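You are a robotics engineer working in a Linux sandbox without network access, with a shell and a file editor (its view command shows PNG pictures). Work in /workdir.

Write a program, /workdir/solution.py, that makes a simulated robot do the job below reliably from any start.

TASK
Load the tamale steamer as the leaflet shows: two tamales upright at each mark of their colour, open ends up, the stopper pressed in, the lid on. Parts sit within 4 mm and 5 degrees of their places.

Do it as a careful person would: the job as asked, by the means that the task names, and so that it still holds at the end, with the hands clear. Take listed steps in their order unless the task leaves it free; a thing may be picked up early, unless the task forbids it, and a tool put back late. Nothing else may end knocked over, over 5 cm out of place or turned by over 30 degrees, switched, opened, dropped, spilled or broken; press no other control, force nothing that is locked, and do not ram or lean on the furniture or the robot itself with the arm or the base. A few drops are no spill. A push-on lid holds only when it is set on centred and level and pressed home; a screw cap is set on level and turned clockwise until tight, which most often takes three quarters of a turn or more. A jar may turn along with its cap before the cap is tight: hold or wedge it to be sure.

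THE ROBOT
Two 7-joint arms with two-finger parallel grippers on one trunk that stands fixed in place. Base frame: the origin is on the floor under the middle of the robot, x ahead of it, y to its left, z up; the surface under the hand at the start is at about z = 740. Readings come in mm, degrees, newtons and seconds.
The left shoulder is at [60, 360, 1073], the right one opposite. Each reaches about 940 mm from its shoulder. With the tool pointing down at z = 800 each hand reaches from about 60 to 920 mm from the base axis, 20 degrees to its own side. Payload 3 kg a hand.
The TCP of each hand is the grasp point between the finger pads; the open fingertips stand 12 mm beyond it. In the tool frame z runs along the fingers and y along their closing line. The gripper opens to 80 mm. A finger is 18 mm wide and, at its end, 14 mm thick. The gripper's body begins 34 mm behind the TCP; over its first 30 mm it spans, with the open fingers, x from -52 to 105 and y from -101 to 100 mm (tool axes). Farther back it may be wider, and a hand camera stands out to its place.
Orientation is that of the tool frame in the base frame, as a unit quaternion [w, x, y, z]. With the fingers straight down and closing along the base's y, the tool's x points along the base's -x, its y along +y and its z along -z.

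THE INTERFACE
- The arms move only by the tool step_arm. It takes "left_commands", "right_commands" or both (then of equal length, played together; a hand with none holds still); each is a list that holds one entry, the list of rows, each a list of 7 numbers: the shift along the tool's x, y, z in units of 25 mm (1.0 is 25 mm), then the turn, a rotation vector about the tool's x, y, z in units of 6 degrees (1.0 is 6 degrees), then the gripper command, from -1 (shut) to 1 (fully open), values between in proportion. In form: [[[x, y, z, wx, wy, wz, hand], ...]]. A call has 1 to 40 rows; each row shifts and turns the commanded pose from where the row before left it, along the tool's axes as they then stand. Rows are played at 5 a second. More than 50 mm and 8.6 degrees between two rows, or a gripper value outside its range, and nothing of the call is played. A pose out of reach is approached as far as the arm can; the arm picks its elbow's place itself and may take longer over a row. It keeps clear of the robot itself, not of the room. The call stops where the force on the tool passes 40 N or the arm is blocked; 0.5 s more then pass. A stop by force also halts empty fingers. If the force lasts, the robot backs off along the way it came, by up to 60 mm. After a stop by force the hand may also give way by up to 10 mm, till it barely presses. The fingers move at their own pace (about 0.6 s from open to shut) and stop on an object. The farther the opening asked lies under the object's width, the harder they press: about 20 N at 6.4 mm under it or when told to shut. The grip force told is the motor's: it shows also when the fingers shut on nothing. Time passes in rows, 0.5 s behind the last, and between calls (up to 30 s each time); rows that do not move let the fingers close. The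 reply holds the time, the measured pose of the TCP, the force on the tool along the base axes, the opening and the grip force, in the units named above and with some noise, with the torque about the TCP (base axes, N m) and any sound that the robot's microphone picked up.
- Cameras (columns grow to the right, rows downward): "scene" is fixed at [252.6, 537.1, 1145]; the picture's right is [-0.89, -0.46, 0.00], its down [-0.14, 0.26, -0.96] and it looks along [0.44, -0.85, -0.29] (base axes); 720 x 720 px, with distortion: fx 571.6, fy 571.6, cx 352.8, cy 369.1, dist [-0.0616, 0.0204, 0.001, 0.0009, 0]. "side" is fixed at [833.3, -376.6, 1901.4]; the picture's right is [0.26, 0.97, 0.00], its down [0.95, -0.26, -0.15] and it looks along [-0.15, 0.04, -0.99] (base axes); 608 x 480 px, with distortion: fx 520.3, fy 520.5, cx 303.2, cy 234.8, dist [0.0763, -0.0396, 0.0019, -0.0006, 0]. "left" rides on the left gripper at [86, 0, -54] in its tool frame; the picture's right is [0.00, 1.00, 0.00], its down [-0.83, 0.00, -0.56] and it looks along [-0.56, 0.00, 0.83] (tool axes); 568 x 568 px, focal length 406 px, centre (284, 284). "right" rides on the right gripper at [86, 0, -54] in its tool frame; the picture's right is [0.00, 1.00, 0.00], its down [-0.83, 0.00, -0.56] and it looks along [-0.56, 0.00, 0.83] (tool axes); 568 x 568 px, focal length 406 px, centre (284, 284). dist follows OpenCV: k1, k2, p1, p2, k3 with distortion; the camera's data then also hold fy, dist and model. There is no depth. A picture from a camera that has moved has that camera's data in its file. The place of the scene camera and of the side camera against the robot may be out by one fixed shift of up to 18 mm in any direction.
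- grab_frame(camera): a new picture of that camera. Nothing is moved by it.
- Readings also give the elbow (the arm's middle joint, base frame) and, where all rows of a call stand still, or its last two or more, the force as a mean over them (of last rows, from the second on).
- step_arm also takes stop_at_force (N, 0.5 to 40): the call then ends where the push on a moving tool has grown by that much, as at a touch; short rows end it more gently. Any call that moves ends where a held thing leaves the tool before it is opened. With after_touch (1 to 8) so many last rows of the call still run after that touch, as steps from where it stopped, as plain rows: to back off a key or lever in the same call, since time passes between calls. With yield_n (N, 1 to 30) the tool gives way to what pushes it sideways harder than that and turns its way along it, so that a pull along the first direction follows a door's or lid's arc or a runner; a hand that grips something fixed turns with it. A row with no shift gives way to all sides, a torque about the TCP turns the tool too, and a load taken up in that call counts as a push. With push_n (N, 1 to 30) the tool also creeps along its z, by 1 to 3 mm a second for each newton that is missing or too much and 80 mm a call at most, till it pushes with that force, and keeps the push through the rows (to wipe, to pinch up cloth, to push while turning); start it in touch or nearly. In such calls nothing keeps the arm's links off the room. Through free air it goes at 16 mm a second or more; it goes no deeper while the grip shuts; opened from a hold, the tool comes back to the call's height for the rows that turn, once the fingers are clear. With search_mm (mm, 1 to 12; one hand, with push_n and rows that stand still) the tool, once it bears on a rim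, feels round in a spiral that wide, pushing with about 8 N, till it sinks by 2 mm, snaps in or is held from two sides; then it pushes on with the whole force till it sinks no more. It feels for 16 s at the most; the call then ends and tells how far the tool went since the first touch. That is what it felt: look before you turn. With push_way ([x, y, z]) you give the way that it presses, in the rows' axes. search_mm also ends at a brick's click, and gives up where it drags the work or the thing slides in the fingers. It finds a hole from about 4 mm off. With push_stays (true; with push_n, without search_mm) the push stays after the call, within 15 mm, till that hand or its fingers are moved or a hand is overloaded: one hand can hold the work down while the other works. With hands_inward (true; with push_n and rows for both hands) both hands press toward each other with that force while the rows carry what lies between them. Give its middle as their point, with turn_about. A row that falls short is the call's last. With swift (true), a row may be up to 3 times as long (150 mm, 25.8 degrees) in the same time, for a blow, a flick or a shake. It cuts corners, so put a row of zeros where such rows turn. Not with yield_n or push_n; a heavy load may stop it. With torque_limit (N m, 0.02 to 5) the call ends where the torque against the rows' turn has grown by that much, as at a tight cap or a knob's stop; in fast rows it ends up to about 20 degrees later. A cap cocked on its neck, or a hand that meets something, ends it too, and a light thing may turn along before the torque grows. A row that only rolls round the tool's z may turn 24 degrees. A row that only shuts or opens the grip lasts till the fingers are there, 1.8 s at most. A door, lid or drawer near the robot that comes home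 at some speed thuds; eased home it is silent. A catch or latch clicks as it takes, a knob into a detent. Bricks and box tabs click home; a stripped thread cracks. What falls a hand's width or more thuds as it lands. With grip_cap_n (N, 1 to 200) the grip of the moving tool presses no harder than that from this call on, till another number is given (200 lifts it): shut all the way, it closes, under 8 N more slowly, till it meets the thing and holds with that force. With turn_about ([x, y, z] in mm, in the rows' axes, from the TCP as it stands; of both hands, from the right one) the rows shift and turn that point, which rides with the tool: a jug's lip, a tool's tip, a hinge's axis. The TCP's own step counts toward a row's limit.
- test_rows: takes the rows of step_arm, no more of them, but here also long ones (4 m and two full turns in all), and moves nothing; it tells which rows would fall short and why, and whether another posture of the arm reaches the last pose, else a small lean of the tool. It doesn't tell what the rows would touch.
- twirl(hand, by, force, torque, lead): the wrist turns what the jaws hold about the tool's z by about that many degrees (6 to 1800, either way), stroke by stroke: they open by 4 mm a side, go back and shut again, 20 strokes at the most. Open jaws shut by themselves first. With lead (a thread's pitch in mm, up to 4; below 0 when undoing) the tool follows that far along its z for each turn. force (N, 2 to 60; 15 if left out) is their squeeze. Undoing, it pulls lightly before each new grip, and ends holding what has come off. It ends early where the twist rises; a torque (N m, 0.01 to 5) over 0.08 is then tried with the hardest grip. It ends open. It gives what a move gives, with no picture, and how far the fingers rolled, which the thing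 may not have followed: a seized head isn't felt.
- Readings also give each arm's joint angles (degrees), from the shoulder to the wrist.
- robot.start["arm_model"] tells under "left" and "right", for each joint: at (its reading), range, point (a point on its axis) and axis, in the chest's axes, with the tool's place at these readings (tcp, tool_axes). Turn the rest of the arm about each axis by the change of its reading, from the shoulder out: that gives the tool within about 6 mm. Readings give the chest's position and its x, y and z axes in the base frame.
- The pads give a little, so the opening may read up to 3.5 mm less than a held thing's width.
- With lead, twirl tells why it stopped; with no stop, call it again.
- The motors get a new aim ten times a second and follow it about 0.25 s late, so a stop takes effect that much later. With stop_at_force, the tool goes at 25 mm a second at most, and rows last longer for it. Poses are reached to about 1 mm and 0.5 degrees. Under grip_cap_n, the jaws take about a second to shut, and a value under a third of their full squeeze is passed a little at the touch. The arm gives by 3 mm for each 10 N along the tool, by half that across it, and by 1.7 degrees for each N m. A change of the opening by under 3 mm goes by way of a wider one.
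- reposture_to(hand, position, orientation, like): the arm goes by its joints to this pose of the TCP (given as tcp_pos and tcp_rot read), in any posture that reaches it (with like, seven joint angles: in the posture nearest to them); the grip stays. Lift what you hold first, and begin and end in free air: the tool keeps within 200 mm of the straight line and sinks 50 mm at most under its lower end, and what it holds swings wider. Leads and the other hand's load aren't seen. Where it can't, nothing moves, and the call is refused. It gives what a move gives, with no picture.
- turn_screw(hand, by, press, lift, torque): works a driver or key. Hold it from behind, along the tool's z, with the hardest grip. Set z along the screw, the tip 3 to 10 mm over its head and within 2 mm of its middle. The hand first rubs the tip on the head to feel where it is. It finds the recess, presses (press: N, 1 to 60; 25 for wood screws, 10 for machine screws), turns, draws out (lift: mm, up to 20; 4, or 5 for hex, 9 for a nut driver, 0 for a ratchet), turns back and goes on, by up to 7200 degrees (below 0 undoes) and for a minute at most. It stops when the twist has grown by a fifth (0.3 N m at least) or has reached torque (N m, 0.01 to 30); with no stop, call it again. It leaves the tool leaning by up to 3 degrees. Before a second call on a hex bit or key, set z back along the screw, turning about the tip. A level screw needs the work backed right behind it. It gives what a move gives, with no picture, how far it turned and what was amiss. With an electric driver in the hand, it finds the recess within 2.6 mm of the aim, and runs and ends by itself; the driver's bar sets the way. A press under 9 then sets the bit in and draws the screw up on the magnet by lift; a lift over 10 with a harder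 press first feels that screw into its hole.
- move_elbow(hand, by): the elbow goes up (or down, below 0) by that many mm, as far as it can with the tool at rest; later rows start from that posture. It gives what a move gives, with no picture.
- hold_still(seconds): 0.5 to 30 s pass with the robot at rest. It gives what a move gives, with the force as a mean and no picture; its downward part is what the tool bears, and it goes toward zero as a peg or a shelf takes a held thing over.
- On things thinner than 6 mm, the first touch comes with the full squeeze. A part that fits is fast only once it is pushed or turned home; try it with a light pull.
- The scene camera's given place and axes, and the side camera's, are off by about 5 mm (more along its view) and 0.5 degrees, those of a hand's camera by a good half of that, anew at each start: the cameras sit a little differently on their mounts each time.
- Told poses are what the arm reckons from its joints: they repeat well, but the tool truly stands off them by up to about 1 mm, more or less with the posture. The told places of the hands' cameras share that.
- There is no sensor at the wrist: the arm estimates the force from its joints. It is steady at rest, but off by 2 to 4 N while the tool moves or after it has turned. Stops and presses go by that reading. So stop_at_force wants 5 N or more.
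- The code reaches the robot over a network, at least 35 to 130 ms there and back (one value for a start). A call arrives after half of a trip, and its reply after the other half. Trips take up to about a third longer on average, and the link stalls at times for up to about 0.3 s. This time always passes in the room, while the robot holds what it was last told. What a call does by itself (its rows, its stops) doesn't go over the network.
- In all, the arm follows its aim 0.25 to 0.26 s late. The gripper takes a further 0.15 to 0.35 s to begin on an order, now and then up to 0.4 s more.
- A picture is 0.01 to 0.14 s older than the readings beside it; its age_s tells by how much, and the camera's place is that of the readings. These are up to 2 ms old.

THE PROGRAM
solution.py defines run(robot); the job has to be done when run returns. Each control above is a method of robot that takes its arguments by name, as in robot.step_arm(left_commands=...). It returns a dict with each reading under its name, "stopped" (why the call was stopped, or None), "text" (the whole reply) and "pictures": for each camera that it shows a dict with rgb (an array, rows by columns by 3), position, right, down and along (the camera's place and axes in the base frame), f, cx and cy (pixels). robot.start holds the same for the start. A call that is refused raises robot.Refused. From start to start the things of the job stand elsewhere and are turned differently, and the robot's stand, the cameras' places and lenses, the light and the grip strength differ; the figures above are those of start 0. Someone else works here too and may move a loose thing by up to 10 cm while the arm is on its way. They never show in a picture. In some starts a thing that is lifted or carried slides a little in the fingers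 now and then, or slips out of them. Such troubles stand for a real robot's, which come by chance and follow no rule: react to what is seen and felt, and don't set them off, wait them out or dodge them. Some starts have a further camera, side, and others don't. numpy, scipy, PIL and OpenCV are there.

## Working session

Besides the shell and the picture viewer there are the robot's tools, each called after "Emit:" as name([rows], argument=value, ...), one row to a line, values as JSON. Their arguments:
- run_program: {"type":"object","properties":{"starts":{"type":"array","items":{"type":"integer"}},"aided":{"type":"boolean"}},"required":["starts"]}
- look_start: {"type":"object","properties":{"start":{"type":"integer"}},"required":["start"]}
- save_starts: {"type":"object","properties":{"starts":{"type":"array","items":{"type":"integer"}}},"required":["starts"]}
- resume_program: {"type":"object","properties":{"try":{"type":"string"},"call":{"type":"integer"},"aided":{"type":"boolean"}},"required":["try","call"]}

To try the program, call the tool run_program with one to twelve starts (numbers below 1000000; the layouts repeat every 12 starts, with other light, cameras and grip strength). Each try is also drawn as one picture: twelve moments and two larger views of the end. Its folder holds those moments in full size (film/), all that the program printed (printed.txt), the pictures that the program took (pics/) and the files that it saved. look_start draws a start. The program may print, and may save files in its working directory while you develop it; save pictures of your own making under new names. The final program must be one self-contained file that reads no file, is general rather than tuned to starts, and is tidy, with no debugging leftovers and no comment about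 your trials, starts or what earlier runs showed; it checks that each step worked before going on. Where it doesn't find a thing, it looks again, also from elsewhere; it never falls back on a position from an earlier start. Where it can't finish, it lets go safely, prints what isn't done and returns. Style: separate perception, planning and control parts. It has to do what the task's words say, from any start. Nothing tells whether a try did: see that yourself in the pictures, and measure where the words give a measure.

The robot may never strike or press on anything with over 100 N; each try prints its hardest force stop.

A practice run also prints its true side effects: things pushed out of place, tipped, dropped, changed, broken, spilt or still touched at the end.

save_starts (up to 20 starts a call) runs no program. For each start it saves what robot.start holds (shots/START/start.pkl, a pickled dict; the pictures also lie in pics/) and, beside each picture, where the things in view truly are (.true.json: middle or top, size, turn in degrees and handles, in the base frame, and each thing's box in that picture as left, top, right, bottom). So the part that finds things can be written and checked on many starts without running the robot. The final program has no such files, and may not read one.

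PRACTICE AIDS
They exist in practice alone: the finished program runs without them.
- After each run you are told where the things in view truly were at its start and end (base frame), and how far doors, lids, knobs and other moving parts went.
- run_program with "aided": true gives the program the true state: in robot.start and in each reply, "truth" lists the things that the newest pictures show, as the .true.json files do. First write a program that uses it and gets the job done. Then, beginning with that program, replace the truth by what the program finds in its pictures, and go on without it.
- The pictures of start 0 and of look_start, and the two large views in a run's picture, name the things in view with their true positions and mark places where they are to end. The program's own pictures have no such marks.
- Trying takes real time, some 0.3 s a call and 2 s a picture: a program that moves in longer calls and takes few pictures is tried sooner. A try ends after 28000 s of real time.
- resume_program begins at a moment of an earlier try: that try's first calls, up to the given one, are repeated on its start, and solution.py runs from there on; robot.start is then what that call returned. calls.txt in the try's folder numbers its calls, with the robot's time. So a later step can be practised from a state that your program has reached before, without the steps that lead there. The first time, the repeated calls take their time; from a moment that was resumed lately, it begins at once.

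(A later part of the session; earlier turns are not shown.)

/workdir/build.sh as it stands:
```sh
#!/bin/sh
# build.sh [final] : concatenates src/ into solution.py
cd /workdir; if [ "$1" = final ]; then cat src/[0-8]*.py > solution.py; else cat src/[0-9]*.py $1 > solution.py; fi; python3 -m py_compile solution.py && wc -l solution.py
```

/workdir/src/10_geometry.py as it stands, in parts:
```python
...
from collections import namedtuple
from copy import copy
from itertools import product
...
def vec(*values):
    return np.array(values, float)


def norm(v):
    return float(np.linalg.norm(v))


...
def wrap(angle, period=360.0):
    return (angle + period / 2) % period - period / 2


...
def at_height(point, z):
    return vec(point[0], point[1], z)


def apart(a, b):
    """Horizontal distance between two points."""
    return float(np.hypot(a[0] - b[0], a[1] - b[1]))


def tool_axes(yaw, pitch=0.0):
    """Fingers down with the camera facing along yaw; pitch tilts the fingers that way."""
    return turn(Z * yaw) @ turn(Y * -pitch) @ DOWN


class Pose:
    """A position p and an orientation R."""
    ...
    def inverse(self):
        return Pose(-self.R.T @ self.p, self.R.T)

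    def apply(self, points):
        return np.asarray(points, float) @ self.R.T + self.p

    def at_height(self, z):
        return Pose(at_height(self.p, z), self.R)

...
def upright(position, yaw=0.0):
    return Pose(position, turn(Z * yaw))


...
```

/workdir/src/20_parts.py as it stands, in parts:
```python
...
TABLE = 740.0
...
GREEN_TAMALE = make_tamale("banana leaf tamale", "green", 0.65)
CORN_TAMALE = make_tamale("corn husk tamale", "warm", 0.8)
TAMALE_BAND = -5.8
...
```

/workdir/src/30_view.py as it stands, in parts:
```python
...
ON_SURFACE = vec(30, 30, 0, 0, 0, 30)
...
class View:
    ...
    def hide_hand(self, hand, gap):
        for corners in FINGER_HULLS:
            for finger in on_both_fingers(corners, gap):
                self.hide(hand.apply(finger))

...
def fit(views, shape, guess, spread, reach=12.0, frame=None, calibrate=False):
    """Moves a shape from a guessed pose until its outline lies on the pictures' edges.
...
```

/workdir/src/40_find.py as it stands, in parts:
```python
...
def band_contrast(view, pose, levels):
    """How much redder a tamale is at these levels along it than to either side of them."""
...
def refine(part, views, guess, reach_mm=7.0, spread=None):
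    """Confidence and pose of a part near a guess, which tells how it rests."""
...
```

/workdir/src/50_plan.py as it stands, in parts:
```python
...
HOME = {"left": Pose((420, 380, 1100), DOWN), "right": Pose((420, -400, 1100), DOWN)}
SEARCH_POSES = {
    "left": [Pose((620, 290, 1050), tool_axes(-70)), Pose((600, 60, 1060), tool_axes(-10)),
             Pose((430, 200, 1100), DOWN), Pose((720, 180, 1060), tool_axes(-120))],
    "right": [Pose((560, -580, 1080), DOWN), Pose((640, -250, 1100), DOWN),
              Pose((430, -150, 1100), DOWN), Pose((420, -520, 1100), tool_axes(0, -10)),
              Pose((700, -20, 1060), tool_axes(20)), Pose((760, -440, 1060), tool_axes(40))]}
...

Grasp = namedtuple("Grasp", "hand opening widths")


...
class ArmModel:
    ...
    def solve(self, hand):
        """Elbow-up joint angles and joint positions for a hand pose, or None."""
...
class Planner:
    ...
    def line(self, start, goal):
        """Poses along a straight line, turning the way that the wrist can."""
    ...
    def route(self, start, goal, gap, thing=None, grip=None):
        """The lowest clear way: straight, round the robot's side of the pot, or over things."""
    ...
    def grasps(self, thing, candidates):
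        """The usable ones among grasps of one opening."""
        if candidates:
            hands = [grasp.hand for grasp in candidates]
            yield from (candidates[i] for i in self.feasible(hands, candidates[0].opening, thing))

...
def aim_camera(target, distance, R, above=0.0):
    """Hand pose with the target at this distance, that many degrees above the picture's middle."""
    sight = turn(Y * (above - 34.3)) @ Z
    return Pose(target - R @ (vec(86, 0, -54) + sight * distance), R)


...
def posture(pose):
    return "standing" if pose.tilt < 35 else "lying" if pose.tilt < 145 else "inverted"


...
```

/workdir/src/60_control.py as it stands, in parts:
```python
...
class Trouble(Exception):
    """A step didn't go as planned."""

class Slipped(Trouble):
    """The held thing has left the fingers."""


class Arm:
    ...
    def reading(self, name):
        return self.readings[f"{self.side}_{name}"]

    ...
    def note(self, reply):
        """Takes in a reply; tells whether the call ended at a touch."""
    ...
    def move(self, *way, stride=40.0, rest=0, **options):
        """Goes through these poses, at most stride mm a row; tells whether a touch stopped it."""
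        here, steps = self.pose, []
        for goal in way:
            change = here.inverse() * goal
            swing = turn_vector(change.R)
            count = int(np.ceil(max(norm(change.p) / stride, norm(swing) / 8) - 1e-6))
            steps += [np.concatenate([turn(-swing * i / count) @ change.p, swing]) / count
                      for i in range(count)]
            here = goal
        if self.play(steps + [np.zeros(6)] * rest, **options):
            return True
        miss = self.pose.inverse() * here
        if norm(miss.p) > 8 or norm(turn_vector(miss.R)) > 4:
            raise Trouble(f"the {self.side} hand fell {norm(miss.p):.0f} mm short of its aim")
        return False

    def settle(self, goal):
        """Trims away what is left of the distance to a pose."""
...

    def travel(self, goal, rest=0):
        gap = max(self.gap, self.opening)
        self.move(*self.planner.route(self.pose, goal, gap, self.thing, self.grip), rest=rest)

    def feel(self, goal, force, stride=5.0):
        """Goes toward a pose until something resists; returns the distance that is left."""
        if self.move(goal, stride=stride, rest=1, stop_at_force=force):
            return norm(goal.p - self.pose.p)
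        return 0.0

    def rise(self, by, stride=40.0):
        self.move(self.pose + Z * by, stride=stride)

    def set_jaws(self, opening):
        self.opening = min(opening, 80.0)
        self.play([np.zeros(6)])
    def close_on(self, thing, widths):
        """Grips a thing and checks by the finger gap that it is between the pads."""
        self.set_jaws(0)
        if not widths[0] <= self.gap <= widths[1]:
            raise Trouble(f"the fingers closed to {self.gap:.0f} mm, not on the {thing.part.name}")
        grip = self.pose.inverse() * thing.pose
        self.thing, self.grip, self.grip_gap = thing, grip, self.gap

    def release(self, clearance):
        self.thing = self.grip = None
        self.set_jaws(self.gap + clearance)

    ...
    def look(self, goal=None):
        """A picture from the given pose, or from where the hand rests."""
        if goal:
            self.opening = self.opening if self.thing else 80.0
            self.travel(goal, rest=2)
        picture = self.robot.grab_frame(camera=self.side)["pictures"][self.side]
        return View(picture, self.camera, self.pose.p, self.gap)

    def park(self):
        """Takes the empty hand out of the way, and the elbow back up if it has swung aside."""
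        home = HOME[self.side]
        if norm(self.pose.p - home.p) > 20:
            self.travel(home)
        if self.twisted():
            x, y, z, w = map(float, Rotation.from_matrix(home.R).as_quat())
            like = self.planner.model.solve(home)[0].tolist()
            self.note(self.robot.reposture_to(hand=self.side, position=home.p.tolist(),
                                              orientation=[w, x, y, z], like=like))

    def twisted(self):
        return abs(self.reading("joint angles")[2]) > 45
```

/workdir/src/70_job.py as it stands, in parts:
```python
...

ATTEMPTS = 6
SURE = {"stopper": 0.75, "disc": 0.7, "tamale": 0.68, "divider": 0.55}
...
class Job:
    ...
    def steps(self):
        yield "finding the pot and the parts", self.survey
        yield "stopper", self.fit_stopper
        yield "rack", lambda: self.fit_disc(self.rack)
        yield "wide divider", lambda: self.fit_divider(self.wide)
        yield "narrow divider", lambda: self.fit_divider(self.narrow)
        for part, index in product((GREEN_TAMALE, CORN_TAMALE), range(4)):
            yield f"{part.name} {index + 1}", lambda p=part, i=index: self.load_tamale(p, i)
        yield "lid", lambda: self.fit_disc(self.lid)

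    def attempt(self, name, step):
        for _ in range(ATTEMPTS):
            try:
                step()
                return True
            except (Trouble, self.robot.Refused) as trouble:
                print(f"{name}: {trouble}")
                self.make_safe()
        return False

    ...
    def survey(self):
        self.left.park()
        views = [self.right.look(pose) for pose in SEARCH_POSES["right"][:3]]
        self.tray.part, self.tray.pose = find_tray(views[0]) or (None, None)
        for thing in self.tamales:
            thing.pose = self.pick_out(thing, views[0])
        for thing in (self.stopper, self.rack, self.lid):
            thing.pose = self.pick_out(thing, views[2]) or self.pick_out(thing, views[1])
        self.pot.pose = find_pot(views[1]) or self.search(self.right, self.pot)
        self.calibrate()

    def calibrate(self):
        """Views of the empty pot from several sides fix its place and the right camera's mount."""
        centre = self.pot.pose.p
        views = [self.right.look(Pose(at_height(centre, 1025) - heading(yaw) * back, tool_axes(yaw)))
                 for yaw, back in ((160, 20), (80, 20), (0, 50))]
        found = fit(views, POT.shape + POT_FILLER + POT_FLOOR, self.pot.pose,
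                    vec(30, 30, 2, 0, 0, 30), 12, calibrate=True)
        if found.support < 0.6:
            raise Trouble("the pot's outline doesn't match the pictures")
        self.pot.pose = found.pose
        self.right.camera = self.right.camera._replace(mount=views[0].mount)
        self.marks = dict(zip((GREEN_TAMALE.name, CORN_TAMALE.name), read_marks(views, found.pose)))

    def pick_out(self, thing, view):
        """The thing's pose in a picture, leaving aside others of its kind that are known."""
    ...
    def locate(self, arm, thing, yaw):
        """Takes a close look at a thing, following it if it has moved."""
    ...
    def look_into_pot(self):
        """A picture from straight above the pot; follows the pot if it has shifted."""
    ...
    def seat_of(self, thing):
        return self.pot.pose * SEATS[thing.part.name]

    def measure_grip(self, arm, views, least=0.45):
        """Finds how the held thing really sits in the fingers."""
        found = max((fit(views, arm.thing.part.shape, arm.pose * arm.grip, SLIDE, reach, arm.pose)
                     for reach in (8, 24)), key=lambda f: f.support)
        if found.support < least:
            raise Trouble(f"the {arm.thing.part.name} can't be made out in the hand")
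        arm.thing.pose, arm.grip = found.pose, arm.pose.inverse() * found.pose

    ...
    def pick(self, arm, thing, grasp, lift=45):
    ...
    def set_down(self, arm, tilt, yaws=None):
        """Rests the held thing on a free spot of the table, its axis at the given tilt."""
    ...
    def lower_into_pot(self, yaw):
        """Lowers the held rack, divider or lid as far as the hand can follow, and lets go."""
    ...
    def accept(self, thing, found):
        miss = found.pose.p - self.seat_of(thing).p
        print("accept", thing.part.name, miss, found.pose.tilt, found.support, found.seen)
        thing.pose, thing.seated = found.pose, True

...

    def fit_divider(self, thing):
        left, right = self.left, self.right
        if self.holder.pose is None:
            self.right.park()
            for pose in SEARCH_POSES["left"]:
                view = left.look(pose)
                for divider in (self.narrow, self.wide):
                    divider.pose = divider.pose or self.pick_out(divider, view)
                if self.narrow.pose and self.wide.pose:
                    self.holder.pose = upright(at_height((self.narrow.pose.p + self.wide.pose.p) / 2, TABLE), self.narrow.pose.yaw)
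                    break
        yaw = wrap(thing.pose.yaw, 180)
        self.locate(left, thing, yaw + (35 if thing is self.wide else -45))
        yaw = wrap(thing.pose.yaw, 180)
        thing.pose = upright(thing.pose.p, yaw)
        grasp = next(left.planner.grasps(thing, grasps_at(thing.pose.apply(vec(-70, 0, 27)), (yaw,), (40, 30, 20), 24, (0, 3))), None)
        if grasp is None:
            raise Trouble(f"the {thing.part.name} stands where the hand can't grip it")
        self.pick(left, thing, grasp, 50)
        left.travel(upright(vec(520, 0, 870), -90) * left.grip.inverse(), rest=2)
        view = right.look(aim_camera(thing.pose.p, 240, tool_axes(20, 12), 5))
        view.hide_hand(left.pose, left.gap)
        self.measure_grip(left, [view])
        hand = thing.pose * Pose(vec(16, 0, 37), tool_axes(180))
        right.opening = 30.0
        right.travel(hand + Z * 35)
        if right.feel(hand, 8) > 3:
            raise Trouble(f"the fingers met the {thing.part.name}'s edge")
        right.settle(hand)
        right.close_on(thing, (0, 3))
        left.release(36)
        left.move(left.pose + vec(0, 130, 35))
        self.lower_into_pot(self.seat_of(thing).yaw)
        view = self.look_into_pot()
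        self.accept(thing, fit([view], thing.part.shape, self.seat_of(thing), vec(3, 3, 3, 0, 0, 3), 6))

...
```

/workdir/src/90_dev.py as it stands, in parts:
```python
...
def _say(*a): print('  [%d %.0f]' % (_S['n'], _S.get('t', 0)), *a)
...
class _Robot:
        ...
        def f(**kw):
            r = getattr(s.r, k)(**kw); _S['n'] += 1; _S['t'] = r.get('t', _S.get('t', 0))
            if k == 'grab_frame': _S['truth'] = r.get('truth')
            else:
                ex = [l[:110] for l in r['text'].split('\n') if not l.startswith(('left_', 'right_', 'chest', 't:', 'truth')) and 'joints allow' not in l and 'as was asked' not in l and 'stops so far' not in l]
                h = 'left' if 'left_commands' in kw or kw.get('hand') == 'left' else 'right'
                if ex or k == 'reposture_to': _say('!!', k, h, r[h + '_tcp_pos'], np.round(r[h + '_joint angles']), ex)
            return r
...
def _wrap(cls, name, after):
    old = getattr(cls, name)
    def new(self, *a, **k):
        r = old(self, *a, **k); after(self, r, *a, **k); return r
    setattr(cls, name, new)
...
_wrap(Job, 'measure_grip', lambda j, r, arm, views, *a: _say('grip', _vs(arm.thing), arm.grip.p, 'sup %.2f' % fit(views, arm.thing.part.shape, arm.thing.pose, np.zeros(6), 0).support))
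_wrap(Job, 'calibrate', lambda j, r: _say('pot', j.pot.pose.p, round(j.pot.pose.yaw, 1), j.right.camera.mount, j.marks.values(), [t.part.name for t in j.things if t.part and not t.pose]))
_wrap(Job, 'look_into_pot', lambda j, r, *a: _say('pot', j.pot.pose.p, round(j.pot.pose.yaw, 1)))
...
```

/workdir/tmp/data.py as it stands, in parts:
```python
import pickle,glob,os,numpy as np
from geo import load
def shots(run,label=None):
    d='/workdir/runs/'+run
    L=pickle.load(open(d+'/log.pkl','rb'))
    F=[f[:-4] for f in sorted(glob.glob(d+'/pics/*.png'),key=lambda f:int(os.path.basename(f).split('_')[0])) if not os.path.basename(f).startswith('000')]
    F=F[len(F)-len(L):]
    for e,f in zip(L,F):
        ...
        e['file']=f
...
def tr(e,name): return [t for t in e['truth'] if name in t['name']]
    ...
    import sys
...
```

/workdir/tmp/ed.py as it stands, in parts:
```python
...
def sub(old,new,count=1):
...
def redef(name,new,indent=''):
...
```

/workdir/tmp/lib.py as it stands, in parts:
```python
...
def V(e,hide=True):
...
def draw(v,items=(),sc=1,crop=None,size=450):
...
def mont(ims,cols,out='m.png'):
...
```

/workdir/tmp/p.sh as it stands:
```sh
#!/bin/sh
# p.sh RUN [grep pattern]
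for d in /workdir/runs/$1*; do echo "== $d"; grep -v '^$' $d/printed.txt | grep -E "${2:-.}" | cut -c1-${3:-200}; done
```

View /workdir/tmp/m.png

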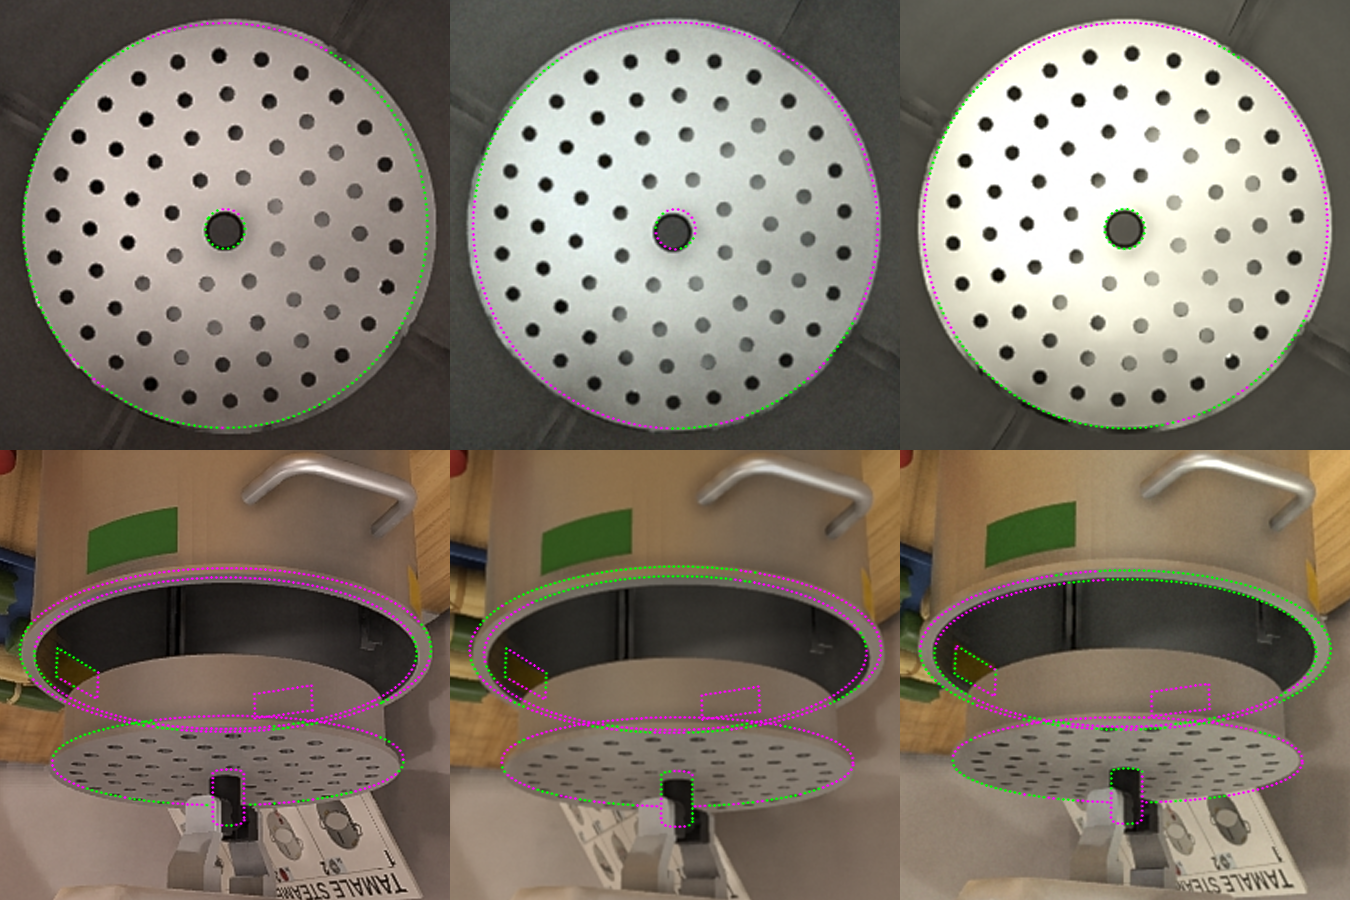

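```bash
cd /workdir/tmp && python3 - <<'E'
from ed import *
sub('''class Slipped(Trouble):''','''class FellShort(Trouble):
    """The arm couldn't follow to the pose that was asked."""


class Slipped(Trouble):''')
sub('raise Trouble(f"the {self.side} hand fell','raise FellShort(f"the {self.side} hand fell')
redef('travel','''
    def travel(self, goal, rest=0):
        """Goes to a pose by a clear route, untwisting the arm if that stops it on the way."""
        def follow_route():
            gap = max(self.gap, self.opening)
            self.move(*self.planner.route(self.pose, goal, gap, self.thing, self.grip), rest=rest)

        try:
            follow_route()
        except FellShort:
            if not self.twisted():
                raise
            self.untwist()
            follow_route()
''','    ')
redef('park','''
    def park(self):
        """Takes the empty hand out of the way."""
        if self.thing is None and norm(self.pose.p - HOME[self.side].p) > 20:
            self.travel(HOME[self.side])
        if self.twisted():
            self.untwist()
''','    ')
redef('twisted','''
    def twisted(self):
        """Whether the elbow has swung aside or the wrist has flipped over."""
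        angles = self.reading("joint angles")
        return abs(angles[2]) > 45 or abs(angles[4]) > 110

    def untwist(self):
        """Brings the elbow up and the wrist back, in free air high over the table."""
        clear = self.pose.at_height(max(self.pose.p[2], 1080))
        with suppress(FellShort):
            self.move(clear)
        solution = self.planner.model.solve(clear) or self.planner.model.solve(HOME[self.side])
        x, y, z, w = map(float, Rotation.from_matrix(clear.R).as_quat())
        self.note(self.robot.reposture_to(hand=self.side, position=clear.p.tolist(),
                                          orientation=[w, x, y, z], like=solution[0].tolist()))
''','    ')
sub('from copy import copy','from contextlib import suppress\nfrom copy import copy')
redef('fit_divider','''
    def fit_divider(self, thing):
        if self.right.thing is not thing:
            if self.left.thing is not thing:
                self.draw_from_holder(thing)
            self.hand_over(thing)
        self.lower_into_pot(self.seat_of(thing).yaw)
        view = self.look_into_pot()
        self.accept(thing, fit([view], thing.part.shape, self.seat_of(thing), vec(3, 3, 3, 0, 0, 3), 6))

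    def draw_from_holder(self, thing):
        self.locate(self.left, thing, wrap(thing.pose.yaw, 180) + (35 if thing is self.wide else -45))
        thing.pose = upright(thing.pose.p, wrap(thing.pose.yaw, 180))
        grasp = Grasp(thing.pose * DIVIDER_END_GRIP, 24, (0, 3))
        if not any(self.left.planner.grasps(thing, [grasp])):
            raise Trouble(f"the {thing.part.name} stands where the hand can't grip it")
        self.pick(self.left, thing, grasp, 50)

    def hand_over(self, thing):
        """The left hand presents a divider, and the right hand takes it by its top edge."""
        left, right = self.left, self.right
        left.travel(HANDOVER * left.grip.inverse(), rest=2)
        view = right.look(aim_camera(HANDOVER.apply(X * 25), 280, tool_axes(HANDOVER.yaw + 108, 20)))
        view.hide_hand(left.pose, left.gap)
        self.measure_grip(left, [view], 0.6)
        hand = thing.pose * DIVIDER_TOP_GRIP
        right.opening = 30.0
        right.move(*right.planner.line(right.pose, hand + HANDOVER.R[:, 0] * 60 + Z * 35), hand + Z * 25)
        if right.feel(hand, 8) > 3:
            raise Trouble(f"the fingers met the {thing.part.name}'s edge")
        right.settle(hand)
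        right.close_on(thing, (0, 3))
        left.release(30)
        left.move(left.pose - HANDOVER.R[:, 0] * 70 + Z * 70)
''','    ')
sub('''Grasp = namedtuple("Grasp", "hand opening widths")
''','''# Where a divider changes hands, and the two hands' poses on it.
HANDOVER = upright(vec(590, -10, 940), -50)
DIVIDER_END_GRIP = Pose((-78, 0, 26), tool_axes(0, 28))
DIVIDER_TOP_GRIP = Pose((16, 0, 37), tool_axes(180))

Grasp = namedtuple("Grasp", "hand opening widths")
''')
sub('''        self.left.park()
        views = [self.right.look(pose) for pose in SEARCH_POSES["right"][:3]]
''','''        self.left.park()
        self.find_dividers()
        views = [self.right.look(pose) for pose in SEARCH_POSES["right"][:3]]
''')
sub('''    def calibrate(self):''','''    def find_dividers(self):
        for pose in SEARCH_POSES["left"]:
            view = self.left.look(pose)
            for thing in (self.narrow, self.wide):
                thing.pose = thing.pose or self.pick_out(thing, view)
            if self.narrow.pose and self.wide.pose:
                middle = at_height((self.narrow.pose.p + self.wide.pose.p) / 2, TABLE)
                self.holder.pose = upright(middle, self.narrow.pose.yaw)
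                break
        self.left.park()

    def calibrate(self):''')
redef('make_safe','''
    def make_safe(self, keep=False):
        """Sets down what the hands hold and takes them clear."""
        for arm in (self.left, self.right):
            try:
                if arm.thing is None and arm.opening == 0:
                    arm.release(16 if arm.gap > 3 else 0)
                if arm.pose.p[2] < 1000:
                    in_pot = self.pot.pose and apart(arm.pose.p, self.pot.pose.p) < 100
                    arm.rise(1015 - arm.pose.p[2] if in_pot else 50, stride=12)
                if arm.thing and not (keep and arm.thing.part.kind == "divider"):
                    tilt = {"standing": 0, "lying": 90, "inverted": 180}[posture(arm.thing.pose)]
                    self.set_down(arm, tilt)
                arm.park()
            except (Trouble, self.robot.Refused) as trouble:
                print(f"clearing the {arm.side} hand: {trouble}")
''','    ')
sub('''                self.make_safe()
        return False''','''                self.make_safe(keep=True)
        return False''')
sub("_wrap(Job, 'calibrate'","_wrap(Arm, 'close_on', lambda a, r, t, w: t.part.kind != 'tamale' and _say('close', t.part.name, a.gap, np.round(a.reading('joint angles'))))\n_wrap(Job, 'calibrate'")
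sub("ATTEMPTS = 6","ATTEMPTS = 3")
E
cd .. && ./build.sh
```

```text
1543 solution.py
```

Emit:
run_program(starts=[14,21], aided=true)

```text
start 14: the program ran to its end; ended at 115 s after 69 calls; force stops 0; side effects: ts pot tipped; ts plug is still touched; picture: runs/013_start14/film.png
truly, at the start (base frame, mm): steaming rack middle [459.0, -214.0, 769.0], turned 179.0 degrees; wide divider middle [617.0, 116.0, 788.0], turned -36.0 degrees; narrow divider middle [645.0, 155.0, 788.0], turned -36.0 degrees; banana leaf tamale middle [539.0, -436.0, 760.0], turned -92.0 degrees; banana leaf tamale middle [663.0, -518.0, 760.0], turned -96.0 degrees; corn husk tamale middle [534.0, -506.0, 760.0], turned -93.0 degrees; corn husk tamale middle [524.0, -645.0, 760.0], turned -95.0 degrees; banana leaf tamale middle [529.0, -574.0, 760.0], turned -92.0 degrees; banana leaf tamale middle [653.0, -656.0, 760.0], turned -96.0 degrees; corn husk tamale middle [669.0, -446.0, 760.0], turned -93.0 degrees; corn husk tamale middle [659.0, -586.0, 760.0], turned -95.0 degrees; steamer lid middle [852.0, -1.0, 766.0], turned -89.0 degrees; filler stopper middle [551.0, -51.0, 754.0], turned 46.0 degrees; divider holder middle [631.0, 136.0, 751.0], turned -36.0 degrees
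truly, at the end (base frame, mm): steaming rack middle [459.0, -214.0, 769.0], turned 179.0 degrees; wide divider middle [617.0, 116.0, 788.0], turned -36.0 degrees; narrow divider middle [645.0, 155.0, 788.0], turned -36.0 degrees; banana leaf tamale middle [539.0, -436.0, 760.0], turned -92.0 degrees; banana leaf tamale middle [663.0, -518.0, 760.0], turned -96.0 degrees; corn husk tamale middle [534.0, -506.0, 760.0], turned -93.0 degrees; corn husk tamale middle [524.0, -645.0, 760.0], turned -95.0 degrees; banana leaf tamale middle [530.0, -574.0, 760.0], turned -92.0 degrees; banana leaf tamale middle [654.0, -656.0, 760.0], turned -96.0 degrees; corn husk tamale middle [669.0, -446.0, 760.0], turned -93.0 degrees; corn husk tamale middle [659.0, -586.0, 760.0], turned -95.0 degrees; steamer lid middle [852.0, -1.0, 766.0], turned -89.0 degrees; filler stopper middle [693.0, -21.0, 1055.0], turned 95.0 degrees; steamer pot middle [726.0, -9.0, 949.0], turned -70.0 degrees; divider holder middle [631.0, 136.0, 751.0], turned -36.0 degrees; crank nut middle [545.0, 380.0, 748.0], turned -90.0 degrees

start 21: the program ran to its end; ended at 1295 s after 649 calls; force stops 0; side effects: none; picture: runs/013_start21/film.png
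truly, at the start (base frame, mm): steaming rack middle [396.0, -89.0, 769.0], turned -1.0 degrees; wide divider middle [818.0, 134.0, 788.0], turned 9.0 degrees; narrow divider middle [811.0, 181.0, 788.0], turned 9.0 degrees; banana leaf tamale middle [613.0, -451.0, 760.0], turned -102.0 degrees; banana leaf tamale middle [721.0, -552.0, 760.0], turned -106.0 degrees; corn husk tamale middle [596.0, -518.0, 760.0], turned -103.0 degrees; corn husk tamale middle [562.0, -654.0, 760.0], turned -105.0 degrees; banana leaf tamale middle [580.0, -584.0, 760.0], turned -102.0 degrees; banana leaf tamale middle [688.0, -686.0, 760.0], turned -106.0 degrees; corn husk tamale middle [739.0, -483.0, 760.0], turned -103.0 degrees; corn husk tamale middle [705.0, -618.0, 760.0], turned -105.0 degrees; steamer lid middle [875.0, -20.0, 766.0], turned -90.0 degrees; filler stopper middle [589.0, -360.0, 754.0], turned 59.0 degrees; steamer pot middle [747.0, -240.0, 820.0], turned -90.0 degrees; tamale tray middle [650.0, -568.0, 746.0], turned -104.0 degrees
truly, at the end (base frame, mm): steaming rack middle [773.0, -236.0, 773.0], turned 15.0 degrees; wide divider middle [773.0, -236.0, 816.0], turned -84.0 degrees; narrow divider middle [774.0, -236.0, 816.0], turned -174.0 degrees; banana leaf tamale middle [711.0, -214.0, 828.0], turned 140.0 degrees; banana leaf tamale middle [835.0, -255.0, 828.0], turned 141.0 degrees; corn husk tamale middle [596.0, -518.0, 760.0], turned -103.0 degrees; corn husk tamale middle [562.0, -654.0, 760.0], turned -105.0 degrees; banana leaf tamale middle [743.0, -179.0, 828.0], turned -44.0 degrees; banana leaf tamale middle [489.0, -67.0, 761.0], turned -171.0 degrees; corn husk tamale middle [739.0, -483.0, 760.0], turned -103.0 degrees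; corn husk tamale middle [705.0, -618.0, 760.0], turned -105.0 degrees; steamer lid middle [875.0, -20.0, 766.0], turned -90.0 degrees; filler stopper middle [648.0, -248.0, 792.0], turned 120.0 degrees; crank nut middle [545.0, 380.0, 748.0], turned -90.0 degrees; mill crank middle [547.0, 493.0, 777.0], turned -87.0 degrees; corn hopper middle [650.0, 370.0, 767.0], turned -90.0 degrees
```

```bash
cd /workdir; tmp/p.sh 013 . 170 | awk '/==/{p=0;print} /STEP rack/{p=1} p' | head -130
```

```text
== /workdir/runs/013_start14
== /workdir/runs/013_start21
  [49 82] STEP rack
  [51 85] locate rack [395.7 -89.2 768.8] yaw -0 tilt 0.0 err [-0.3 -0.2 -0.2] (-1.0 0) score 0.99
  [56 93] close rack 14.9 [ 27.  16.  10. 149. -11.  15.   2.]
  [61 102] grip rack [ 764.8 -240.8  950.5] yaw 10 tilt 0.0 err [-0.2 -0.8 -0.5] (10.0 0) [-0.3  0.1 56.9] sup 0.88
  [69 120] pot [ 765.  -240.3  740. ] -0.1
accept rack [-0.3 -0.4  7.6] 0.08198562458304684 0.88671875 1.0
  [69 120] STEP wide divider
  [72 127] locate wide d [818.4 134.8 786.7] yaw 9 tilt 0.0 err [ 0.4  0.8 -1.3] (9.0 0) score 0.96
  [75 133] close wide divider 1.9 [ 37.  46. -19. 102. -11.  10.  46.]
  [79 140] grip wide d [590.5 -11.  940.8] yaw -49 tilt 0.3 err [-0.5 -1.  -0.2] (-49.0 0) [-56.9   0.4  58.5] sup 0.94
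  [82 147] close wide divider 1.4 [ 32.  21.  -0. 105.   0.  55. -99.]
  [88 154] grip wide d [ 765.5 -239.6  962.1] yaw -90 tilt 0.2 err [-0.5 -0.6  0.1] (-90.0 0) [-16.   -0.1  37.4] sup 0.84
  [98 174] pot [ 765.1 -240.2  740. ] -0.1
accept wide divider [-0.5  0.1  0.4] 8.537736462515939e-07 0.9106382978723404 1.0
  [98 174] STEP narrow divider
  [101 182] locate narrow [811.8 182.7 789.9] yaw 9 tilt 0.0 err [1.8 0.7 1.9] (9.0 0) score 1.00
  [108 192] close narrow divider 1.7 [ 10.  41.   4. 104. -56.  15.  73.]
  [112 199] grip narrow [589.3  -8.8 937.7] yaw -50 tilt 0.6 err [ 0.3 -0.8 -0.3] (-50.0 0) [-55.6   0.1  61.2] sup 0.98
  [115 205] close narrow divider 1.4 [  59.   23.  -29.  105.   13.   55. -106.]
  [121 215] grip narrow [ 764.8 -240.8  961.2] yaw 180 tilt 0.4 err [-0.2 -0.8 -0.8] (180.0 0) [-16.3  -0.1  37.9] sup 0.88
  [132 239] !! reposture_to left [418.9, 379.1, 1100.9] [ -3. -35.   0. 148.  -0.  67.  -3.] []
  [134 243] pot [ 765.3 -240.3  740.5] -0.0
accept narrow divider [-0.8  0.4  1.4] 1.2074182697257333e-06 0.8908296943231441 1.0
  [134 243] STEP banana leaf tamale 1
  [136 248] locate banana [ 612.2 -451.2  761.1] yaw -102 tilt 90.0 err [-0.8 -0.2  1.1] (-102.0 90) score 0.86
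  [151 271] locate banana [500.4 -60.2 756.2] yaw -30 tilt 89.9 err [ 0.4 -1.2  0.2] (-30.0 90) score 0.86
  [158 284] !! step_arm right [503.7, -59.5, 829.4] [  37.   22.   -5.  129.   46.   33. -120.] ['stopped in row 13 (right hand): the held thing left the tool; the comman
banana leaf tamale 1: the banana leaf tamale slipped out of the right hand
  [165 296] locate banana [499.  -32.6 755.6] yaw 7 tilt 90.0 err [ 0.  -0.6 -0.4] (7.0 90) score 0.87
  [176 324] !! reposture_to right [420.4, -400.4, 1099.1] [ -6. -34.  -0. 147.   0.  67.  -6.] []
  [198 363] locate banana [499.7 -60.4 791.8] yaw 24 tilt 0.0 err [ 0.7 -0.4 -0.2] (25.0 0) score 0.87
  [204 375] grip banana [ 707.8 -215.4  974.5] yaw 135 tilt 1.0 err [-0.2 -0.4 -0.5] (135.0 0) [ 0.  -0.4 47.4] sup 0.75
  [216 394] pot [ 763.6 -240.1  739.9] 0.6
  [216 394] STEP banana leaf tamale 2
  [218 399] locate banana [ 578.8 -584.6  760.5] yaw -102 tilt 90.0 err [-1.2 -0.6  0.5] (-102.0 90) score 0.85
  [231 420] locate banana [500.6 -60.1 756.2] yaw -30 tilt 89.9 err [-0.4 -0.1  0.2] (-30.0 90) score 0.85
  [246 452] !! reposture_to right [419.5, -401.0, 1098.5] [ -6. -35.  -0. 148.   0.  67.  -6.] []
banana leaf tamale 2: the banana leaf tamale can't be made out
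  [328 605] locate banana [501.4 -58.6 779.2] yaw -138 tilt 180.0 ERR [  0.4   0.4 -12.8] (45.0 0) score 0.68
  [340 634] locate banana [ 500.7 -137.2  786.8] yaw -111 tilt 0.3 ERR [ 0.7  2.8 -5.2] (-117.0 0) score 0.84
  [348 647] grip banana [ 740.7 -184.9  981.8] yaw -45 tilt 0.8 ERR [ 0.7 -1.9  3.8] (-50.0 1) [ 3.2  0.4 39.2] sup 0.67
  [360 666] pot [ 773.5 -235.   742. ] 5.7
  [360 666] STEP banana leaf tamale 3
  [362 673] !! reposture_to right [419.6, -398.9, 1100.8] [ -6. -35.   0. 147.   0.  67.  -6.] []
  [364 676] locate banana [ 720.6 -552.8  760.4] yaw -106 tilt 90.0 err [-0.4 -0.8  0.4] (-106.0 90) score 0.79
  [376 697] locate banana [500.3 -59.8 755.8] yaw -30 tilt 90.1 err [-0.7 -0.8 -0.2] (-30.0 90) score 0.85
  [383 709] !! step_arm right [505.3, -52.0, 812.4] [ 27.  43.  14.  94. -22.  83.  -8.] ['stopped in row 4 (right hand): the held thing left the tool; the commanded pose
banana leaf tamale 3: the banana leaf tamale slipped out of the right hand
  [388 719] locate banana [499.4 -55.9 756.5] yaw -31 tilt 90.0 err [-0.6 -0.9  0.5] (-31.0 90) score 0.86
  [400 750] !! reposture_to right [420.3, -401.1, 1098.8] [ -7. -35.  -0. 148.   0.  67.  -7.] []
  [402 753] locate banana [499.5 -59.2 792.1] yaw 45 tilt 0.5 err [-0.5 -0.2  0.1] (45.0 0) score 0.76
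  [412 770] grip banana [ 832.6 -254.3  971.2] yaw 140 tilt 0.7 err [-0.4 -0.3 -0.8] (141.0 0) [-0.1 -0.  53.2] sup 0.72
  [422 788] pot [ 773.1 -235.7  740. ] 5.7
  [422 788] STEP banana leaf tamale 4
  [424 793] locate banana [ 687.2 -686.7  760.8] yaw -106 tilt 90.0 err [-0.8 -0.7  0.8] (-106.0 90) score 0.83
  [439 817] locate banana [500.6 -59.9 755.8] yaw -30 tilt 90.1 err [-0.4  0.1 -0.2] (-30.0 90) score 0.83
  [450 846] !! reposture_to right [421.0, -401.9, 1098.9] [ -7. -34.   0. 147.   0.  67.  -7.] []
  [472 890] locate banana [501.  -59.2 777.4] yaw -137 tilt 180.0 ERR [  1.   -0.2 -14.6] (45.0 0) score 0.70
  [483 914] locate banana [ 502.1 -137.5  786.5] yaw -114 tilt 0.5 ERR [ 1.1  1.5 -5.5] (-118.0 0) score 0.79
  [490 926] !! step_arm right [604.1, -187.4, 1020.4] [ -5.   7.  23. 118.  -3.  56. -72.] ['heard: thud', 'stopped in row 9 (right hand): the held thing left the tool; t
banana leaf tamale 4: the banana leaf tamale slipped out of the right hand
banana leaf tamale 4: the banana leaf tamale can't be made out
  [576 1117] !! reposture_to right [420.7, -398.5, 1100.7] [ -6. -35.   0. 147.   0.  67.  -6.] []
banana leaf tamale 4: the banana leaf tamale can't be made out
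Not done: banana leaf tamale 4, corn husk tamale 1, corn husk tamale 2, corn husk tamale 3, corn husk tamale 4, lid
```

```bash
cd /workdir && tmp/p.sh 013_start14 . 230; cd tmp; cat > t2.py <<'E'
from lib import *
ims=[]
for v in [V(e) for e in shots('013_start21','locate') if 165<e['n']<184 or 195<e['n']<199 or 240<e['n']<252 or e['n'] in (328,340,402,452)]:
    t=min(tr(v.e,'banana'),key=lambda t:apart(t['centre'],(500,-60))); p=upright(t['centre'],t['yaw'])
    ex=min([p for n,p,s in v.things if 'banana' in n],key=lambda q:apart(q.p,p.p))
    sc,q=refine(GREEN_TAMALE,[v],p); f=fit([v],GREEN_TAMALE.shape,p,ON_SURFACE,6)
    print(v.e['n'],t['centre'],t['yaw'],t['tilt'],'exp',ex.p,round(ex.yaw),round(ex.tilt),'ref',round(sc,2),q.p,round(q.tilt),round(f.support,2),round(f.seen,2),band_contrast(v,f.pose,TAMALE_BAND),v.eye.p)
    ims.append(draw(v,[(GREEN_TAMALE.shape,f.pose)],crop=1,size=340))
mont(ims,4)
E
python3 t2.py
```

```text
== /workdir/runs/013_start14
  [0 0] STEP finding the pot and the parts
  [16 31] pot [ 764.9 -239.7  739.5] 0.1 [ 0.3  2.5  0.6 -0.2 -0.  -0. ] dict_values([[135, 315], [45, 225]]) []
  [16 31] STEP stopper
  [18 34] locate stoppe [550.9 -51.5 752.5] yaw 3 tilt 0.0 err [-0.1 -0.5 -1.5] (46.0 0) score 1.00
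  [23 42] close stopper 25.9 [ 48.  42. -12. 133.  10. -28.  11.]
  [27 47] grip stoppe [ 631.3 -240.   818.7] yaw -17 tilt 1.0 err [ 0.3 -1.  -0.3] (26.0 0) [5.1 0.  7.7] sup 0.92
  [29 53] !! step_arm right [639.7, -239.8, 801.2] [ 30.  37. -15. 134.   7. -24.  13.] ['heard: snap']
stopper: the right hand fell 9 mm short of its aim
clearing the right hand: the right hand fell 9 mm short of its aim
stopper: the stopper is nowhere to be seen
clearing the right hand: there is no room to set the stopper down
  [68 112] !! step_arm left [573.6, 107.9, 1068.2] [ 35.   4.  -9. 114.   1.  62.  17.] ['left hand out of reach, approached as far as the arm can: row 9 (row 9: the arm would meet the other arm; shor']
stopper: the left hand fell 55 mm short of its aim
clearing the right hand: there is no room to set the stopper down
clearing the right hand: there is no room to set the stopper down
Not done: stopper, rack, wide divider, narrow divider, banana leaf tamale 1, banana leaf tamale 2, banana leaf tamale 3, banana leaf tamale 4, corn husk tamale 1, corn husk tamale 2, corn husk tamale 3, corn husk tamale 4, lid
178 [499.0, -60.0, 792.0] 25.0 0 exp [499.35 -59.97 791.82] 25 0 ref 0.65 [500.15 -60.42 778.37] 180 0.86 1.0 [0.] [ 407.55 -101.97  995.3 ]
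198 [499.0, -60.0, 792.0] 25.0 0 exp [499.72 -56.46 792.  ] 25 0 ref 0.88 [499.71 -60.38 791.75] 0 0.86 1.0 [0.04] [406.04 -97.21 995.77]
248 [501.0, -59.0, 792.0] 45.0 0 exp [500.51 -60.11 792.08] 45 0 ref 0.66 [501.35 -59.13 778.56] 180 0.86 1.0 [0.01] [ 428.5  -131.08  995.54]
328 [501.0, -59.0, 792.0] 45.0 0 exp [501.41 -56.06 791.67] 45 0 ref 0.69 [501.13 -58.47 791.86] 0 0.83 1.0 [0.01] [ 427.75 -126.49  995.1 ]
340 [500.0, -140.0, 792.0] -117.0 0 exp [ 499.57 -139.76  781.98] 60 180 ref 0.85 [ 499.95 -139.2   792.33] 0 0.83 1.0 [0.03] [ 448.72 -227.02  985.45]
402 [500.0, -59.0, 792.0] 45.0 0 exp [500.05 -59.79 792.17] 45 0 ref 0.68 [499.9  -58.72 778.48] 180 0.89 1.0 [0.01] [ 426.55 -129.67  994.61]
452 [500.0, -59.0, 792.0] 45.0 0 exp [500.13 -60.13 792.03] 45 0 ref 0.66 [500.72 -59.17 778.35] 180 0.85 1.0 [0.01] [ 427.72 -130.04  996.82]
```

View /workdir/tmp/m.png

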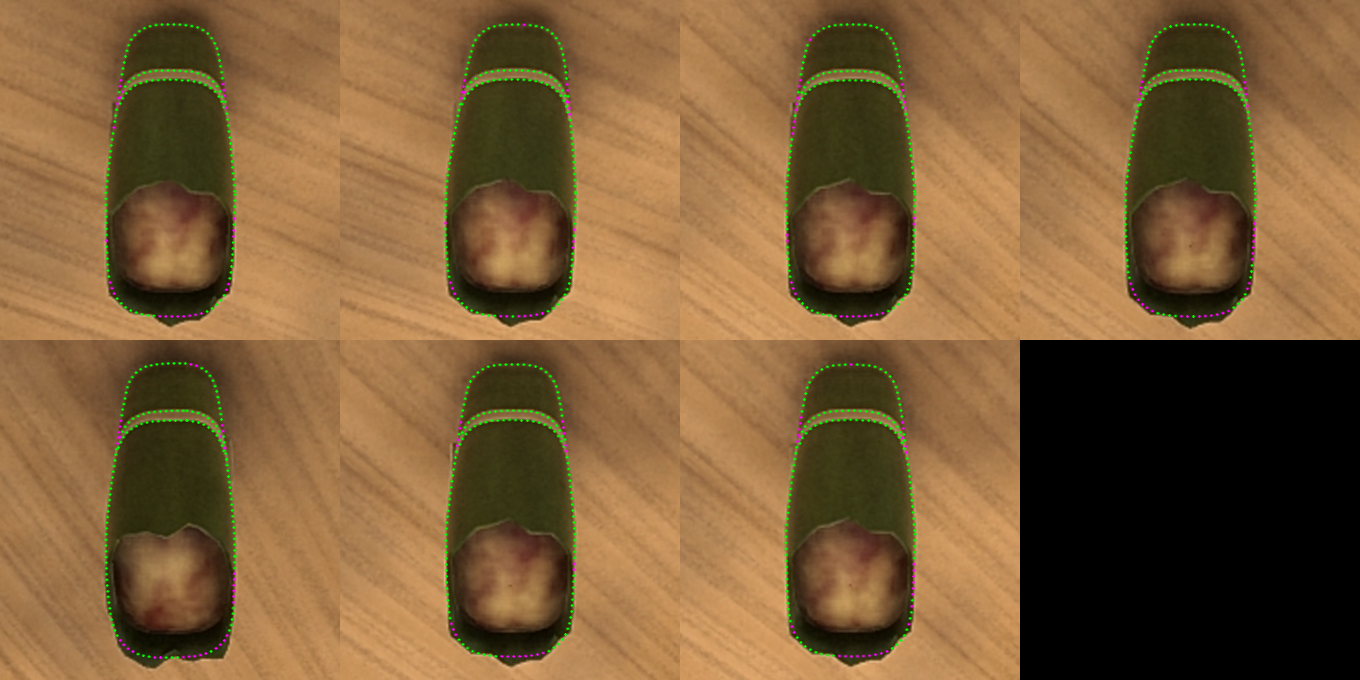

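```bash
cd /workdir/tmp; cat > t2.py <<'E'
from lib import *
ims=[]
for v in [V(e) for e in shots('013_start21','look_into_pot')][-1:]+views('007_start0','pot_tam')[-1:]+views('007_start0','tam_done')[-1:]+views('013_start21','load_tamale')[-1:]:
    T=[t for t in tr(v.e,'tamale') if t['centre'][2]>800]
    ims.append(draw(v,[((GREEN_TAMALE if 'ban' in t['name'] else CORN_TAMALE).shape[-1:],upright(t['centre'],t['yaw'])) for t in T],sc=1.25))
mont(ims,2)
E
python3 t2.py
```

```text
(no output)
```

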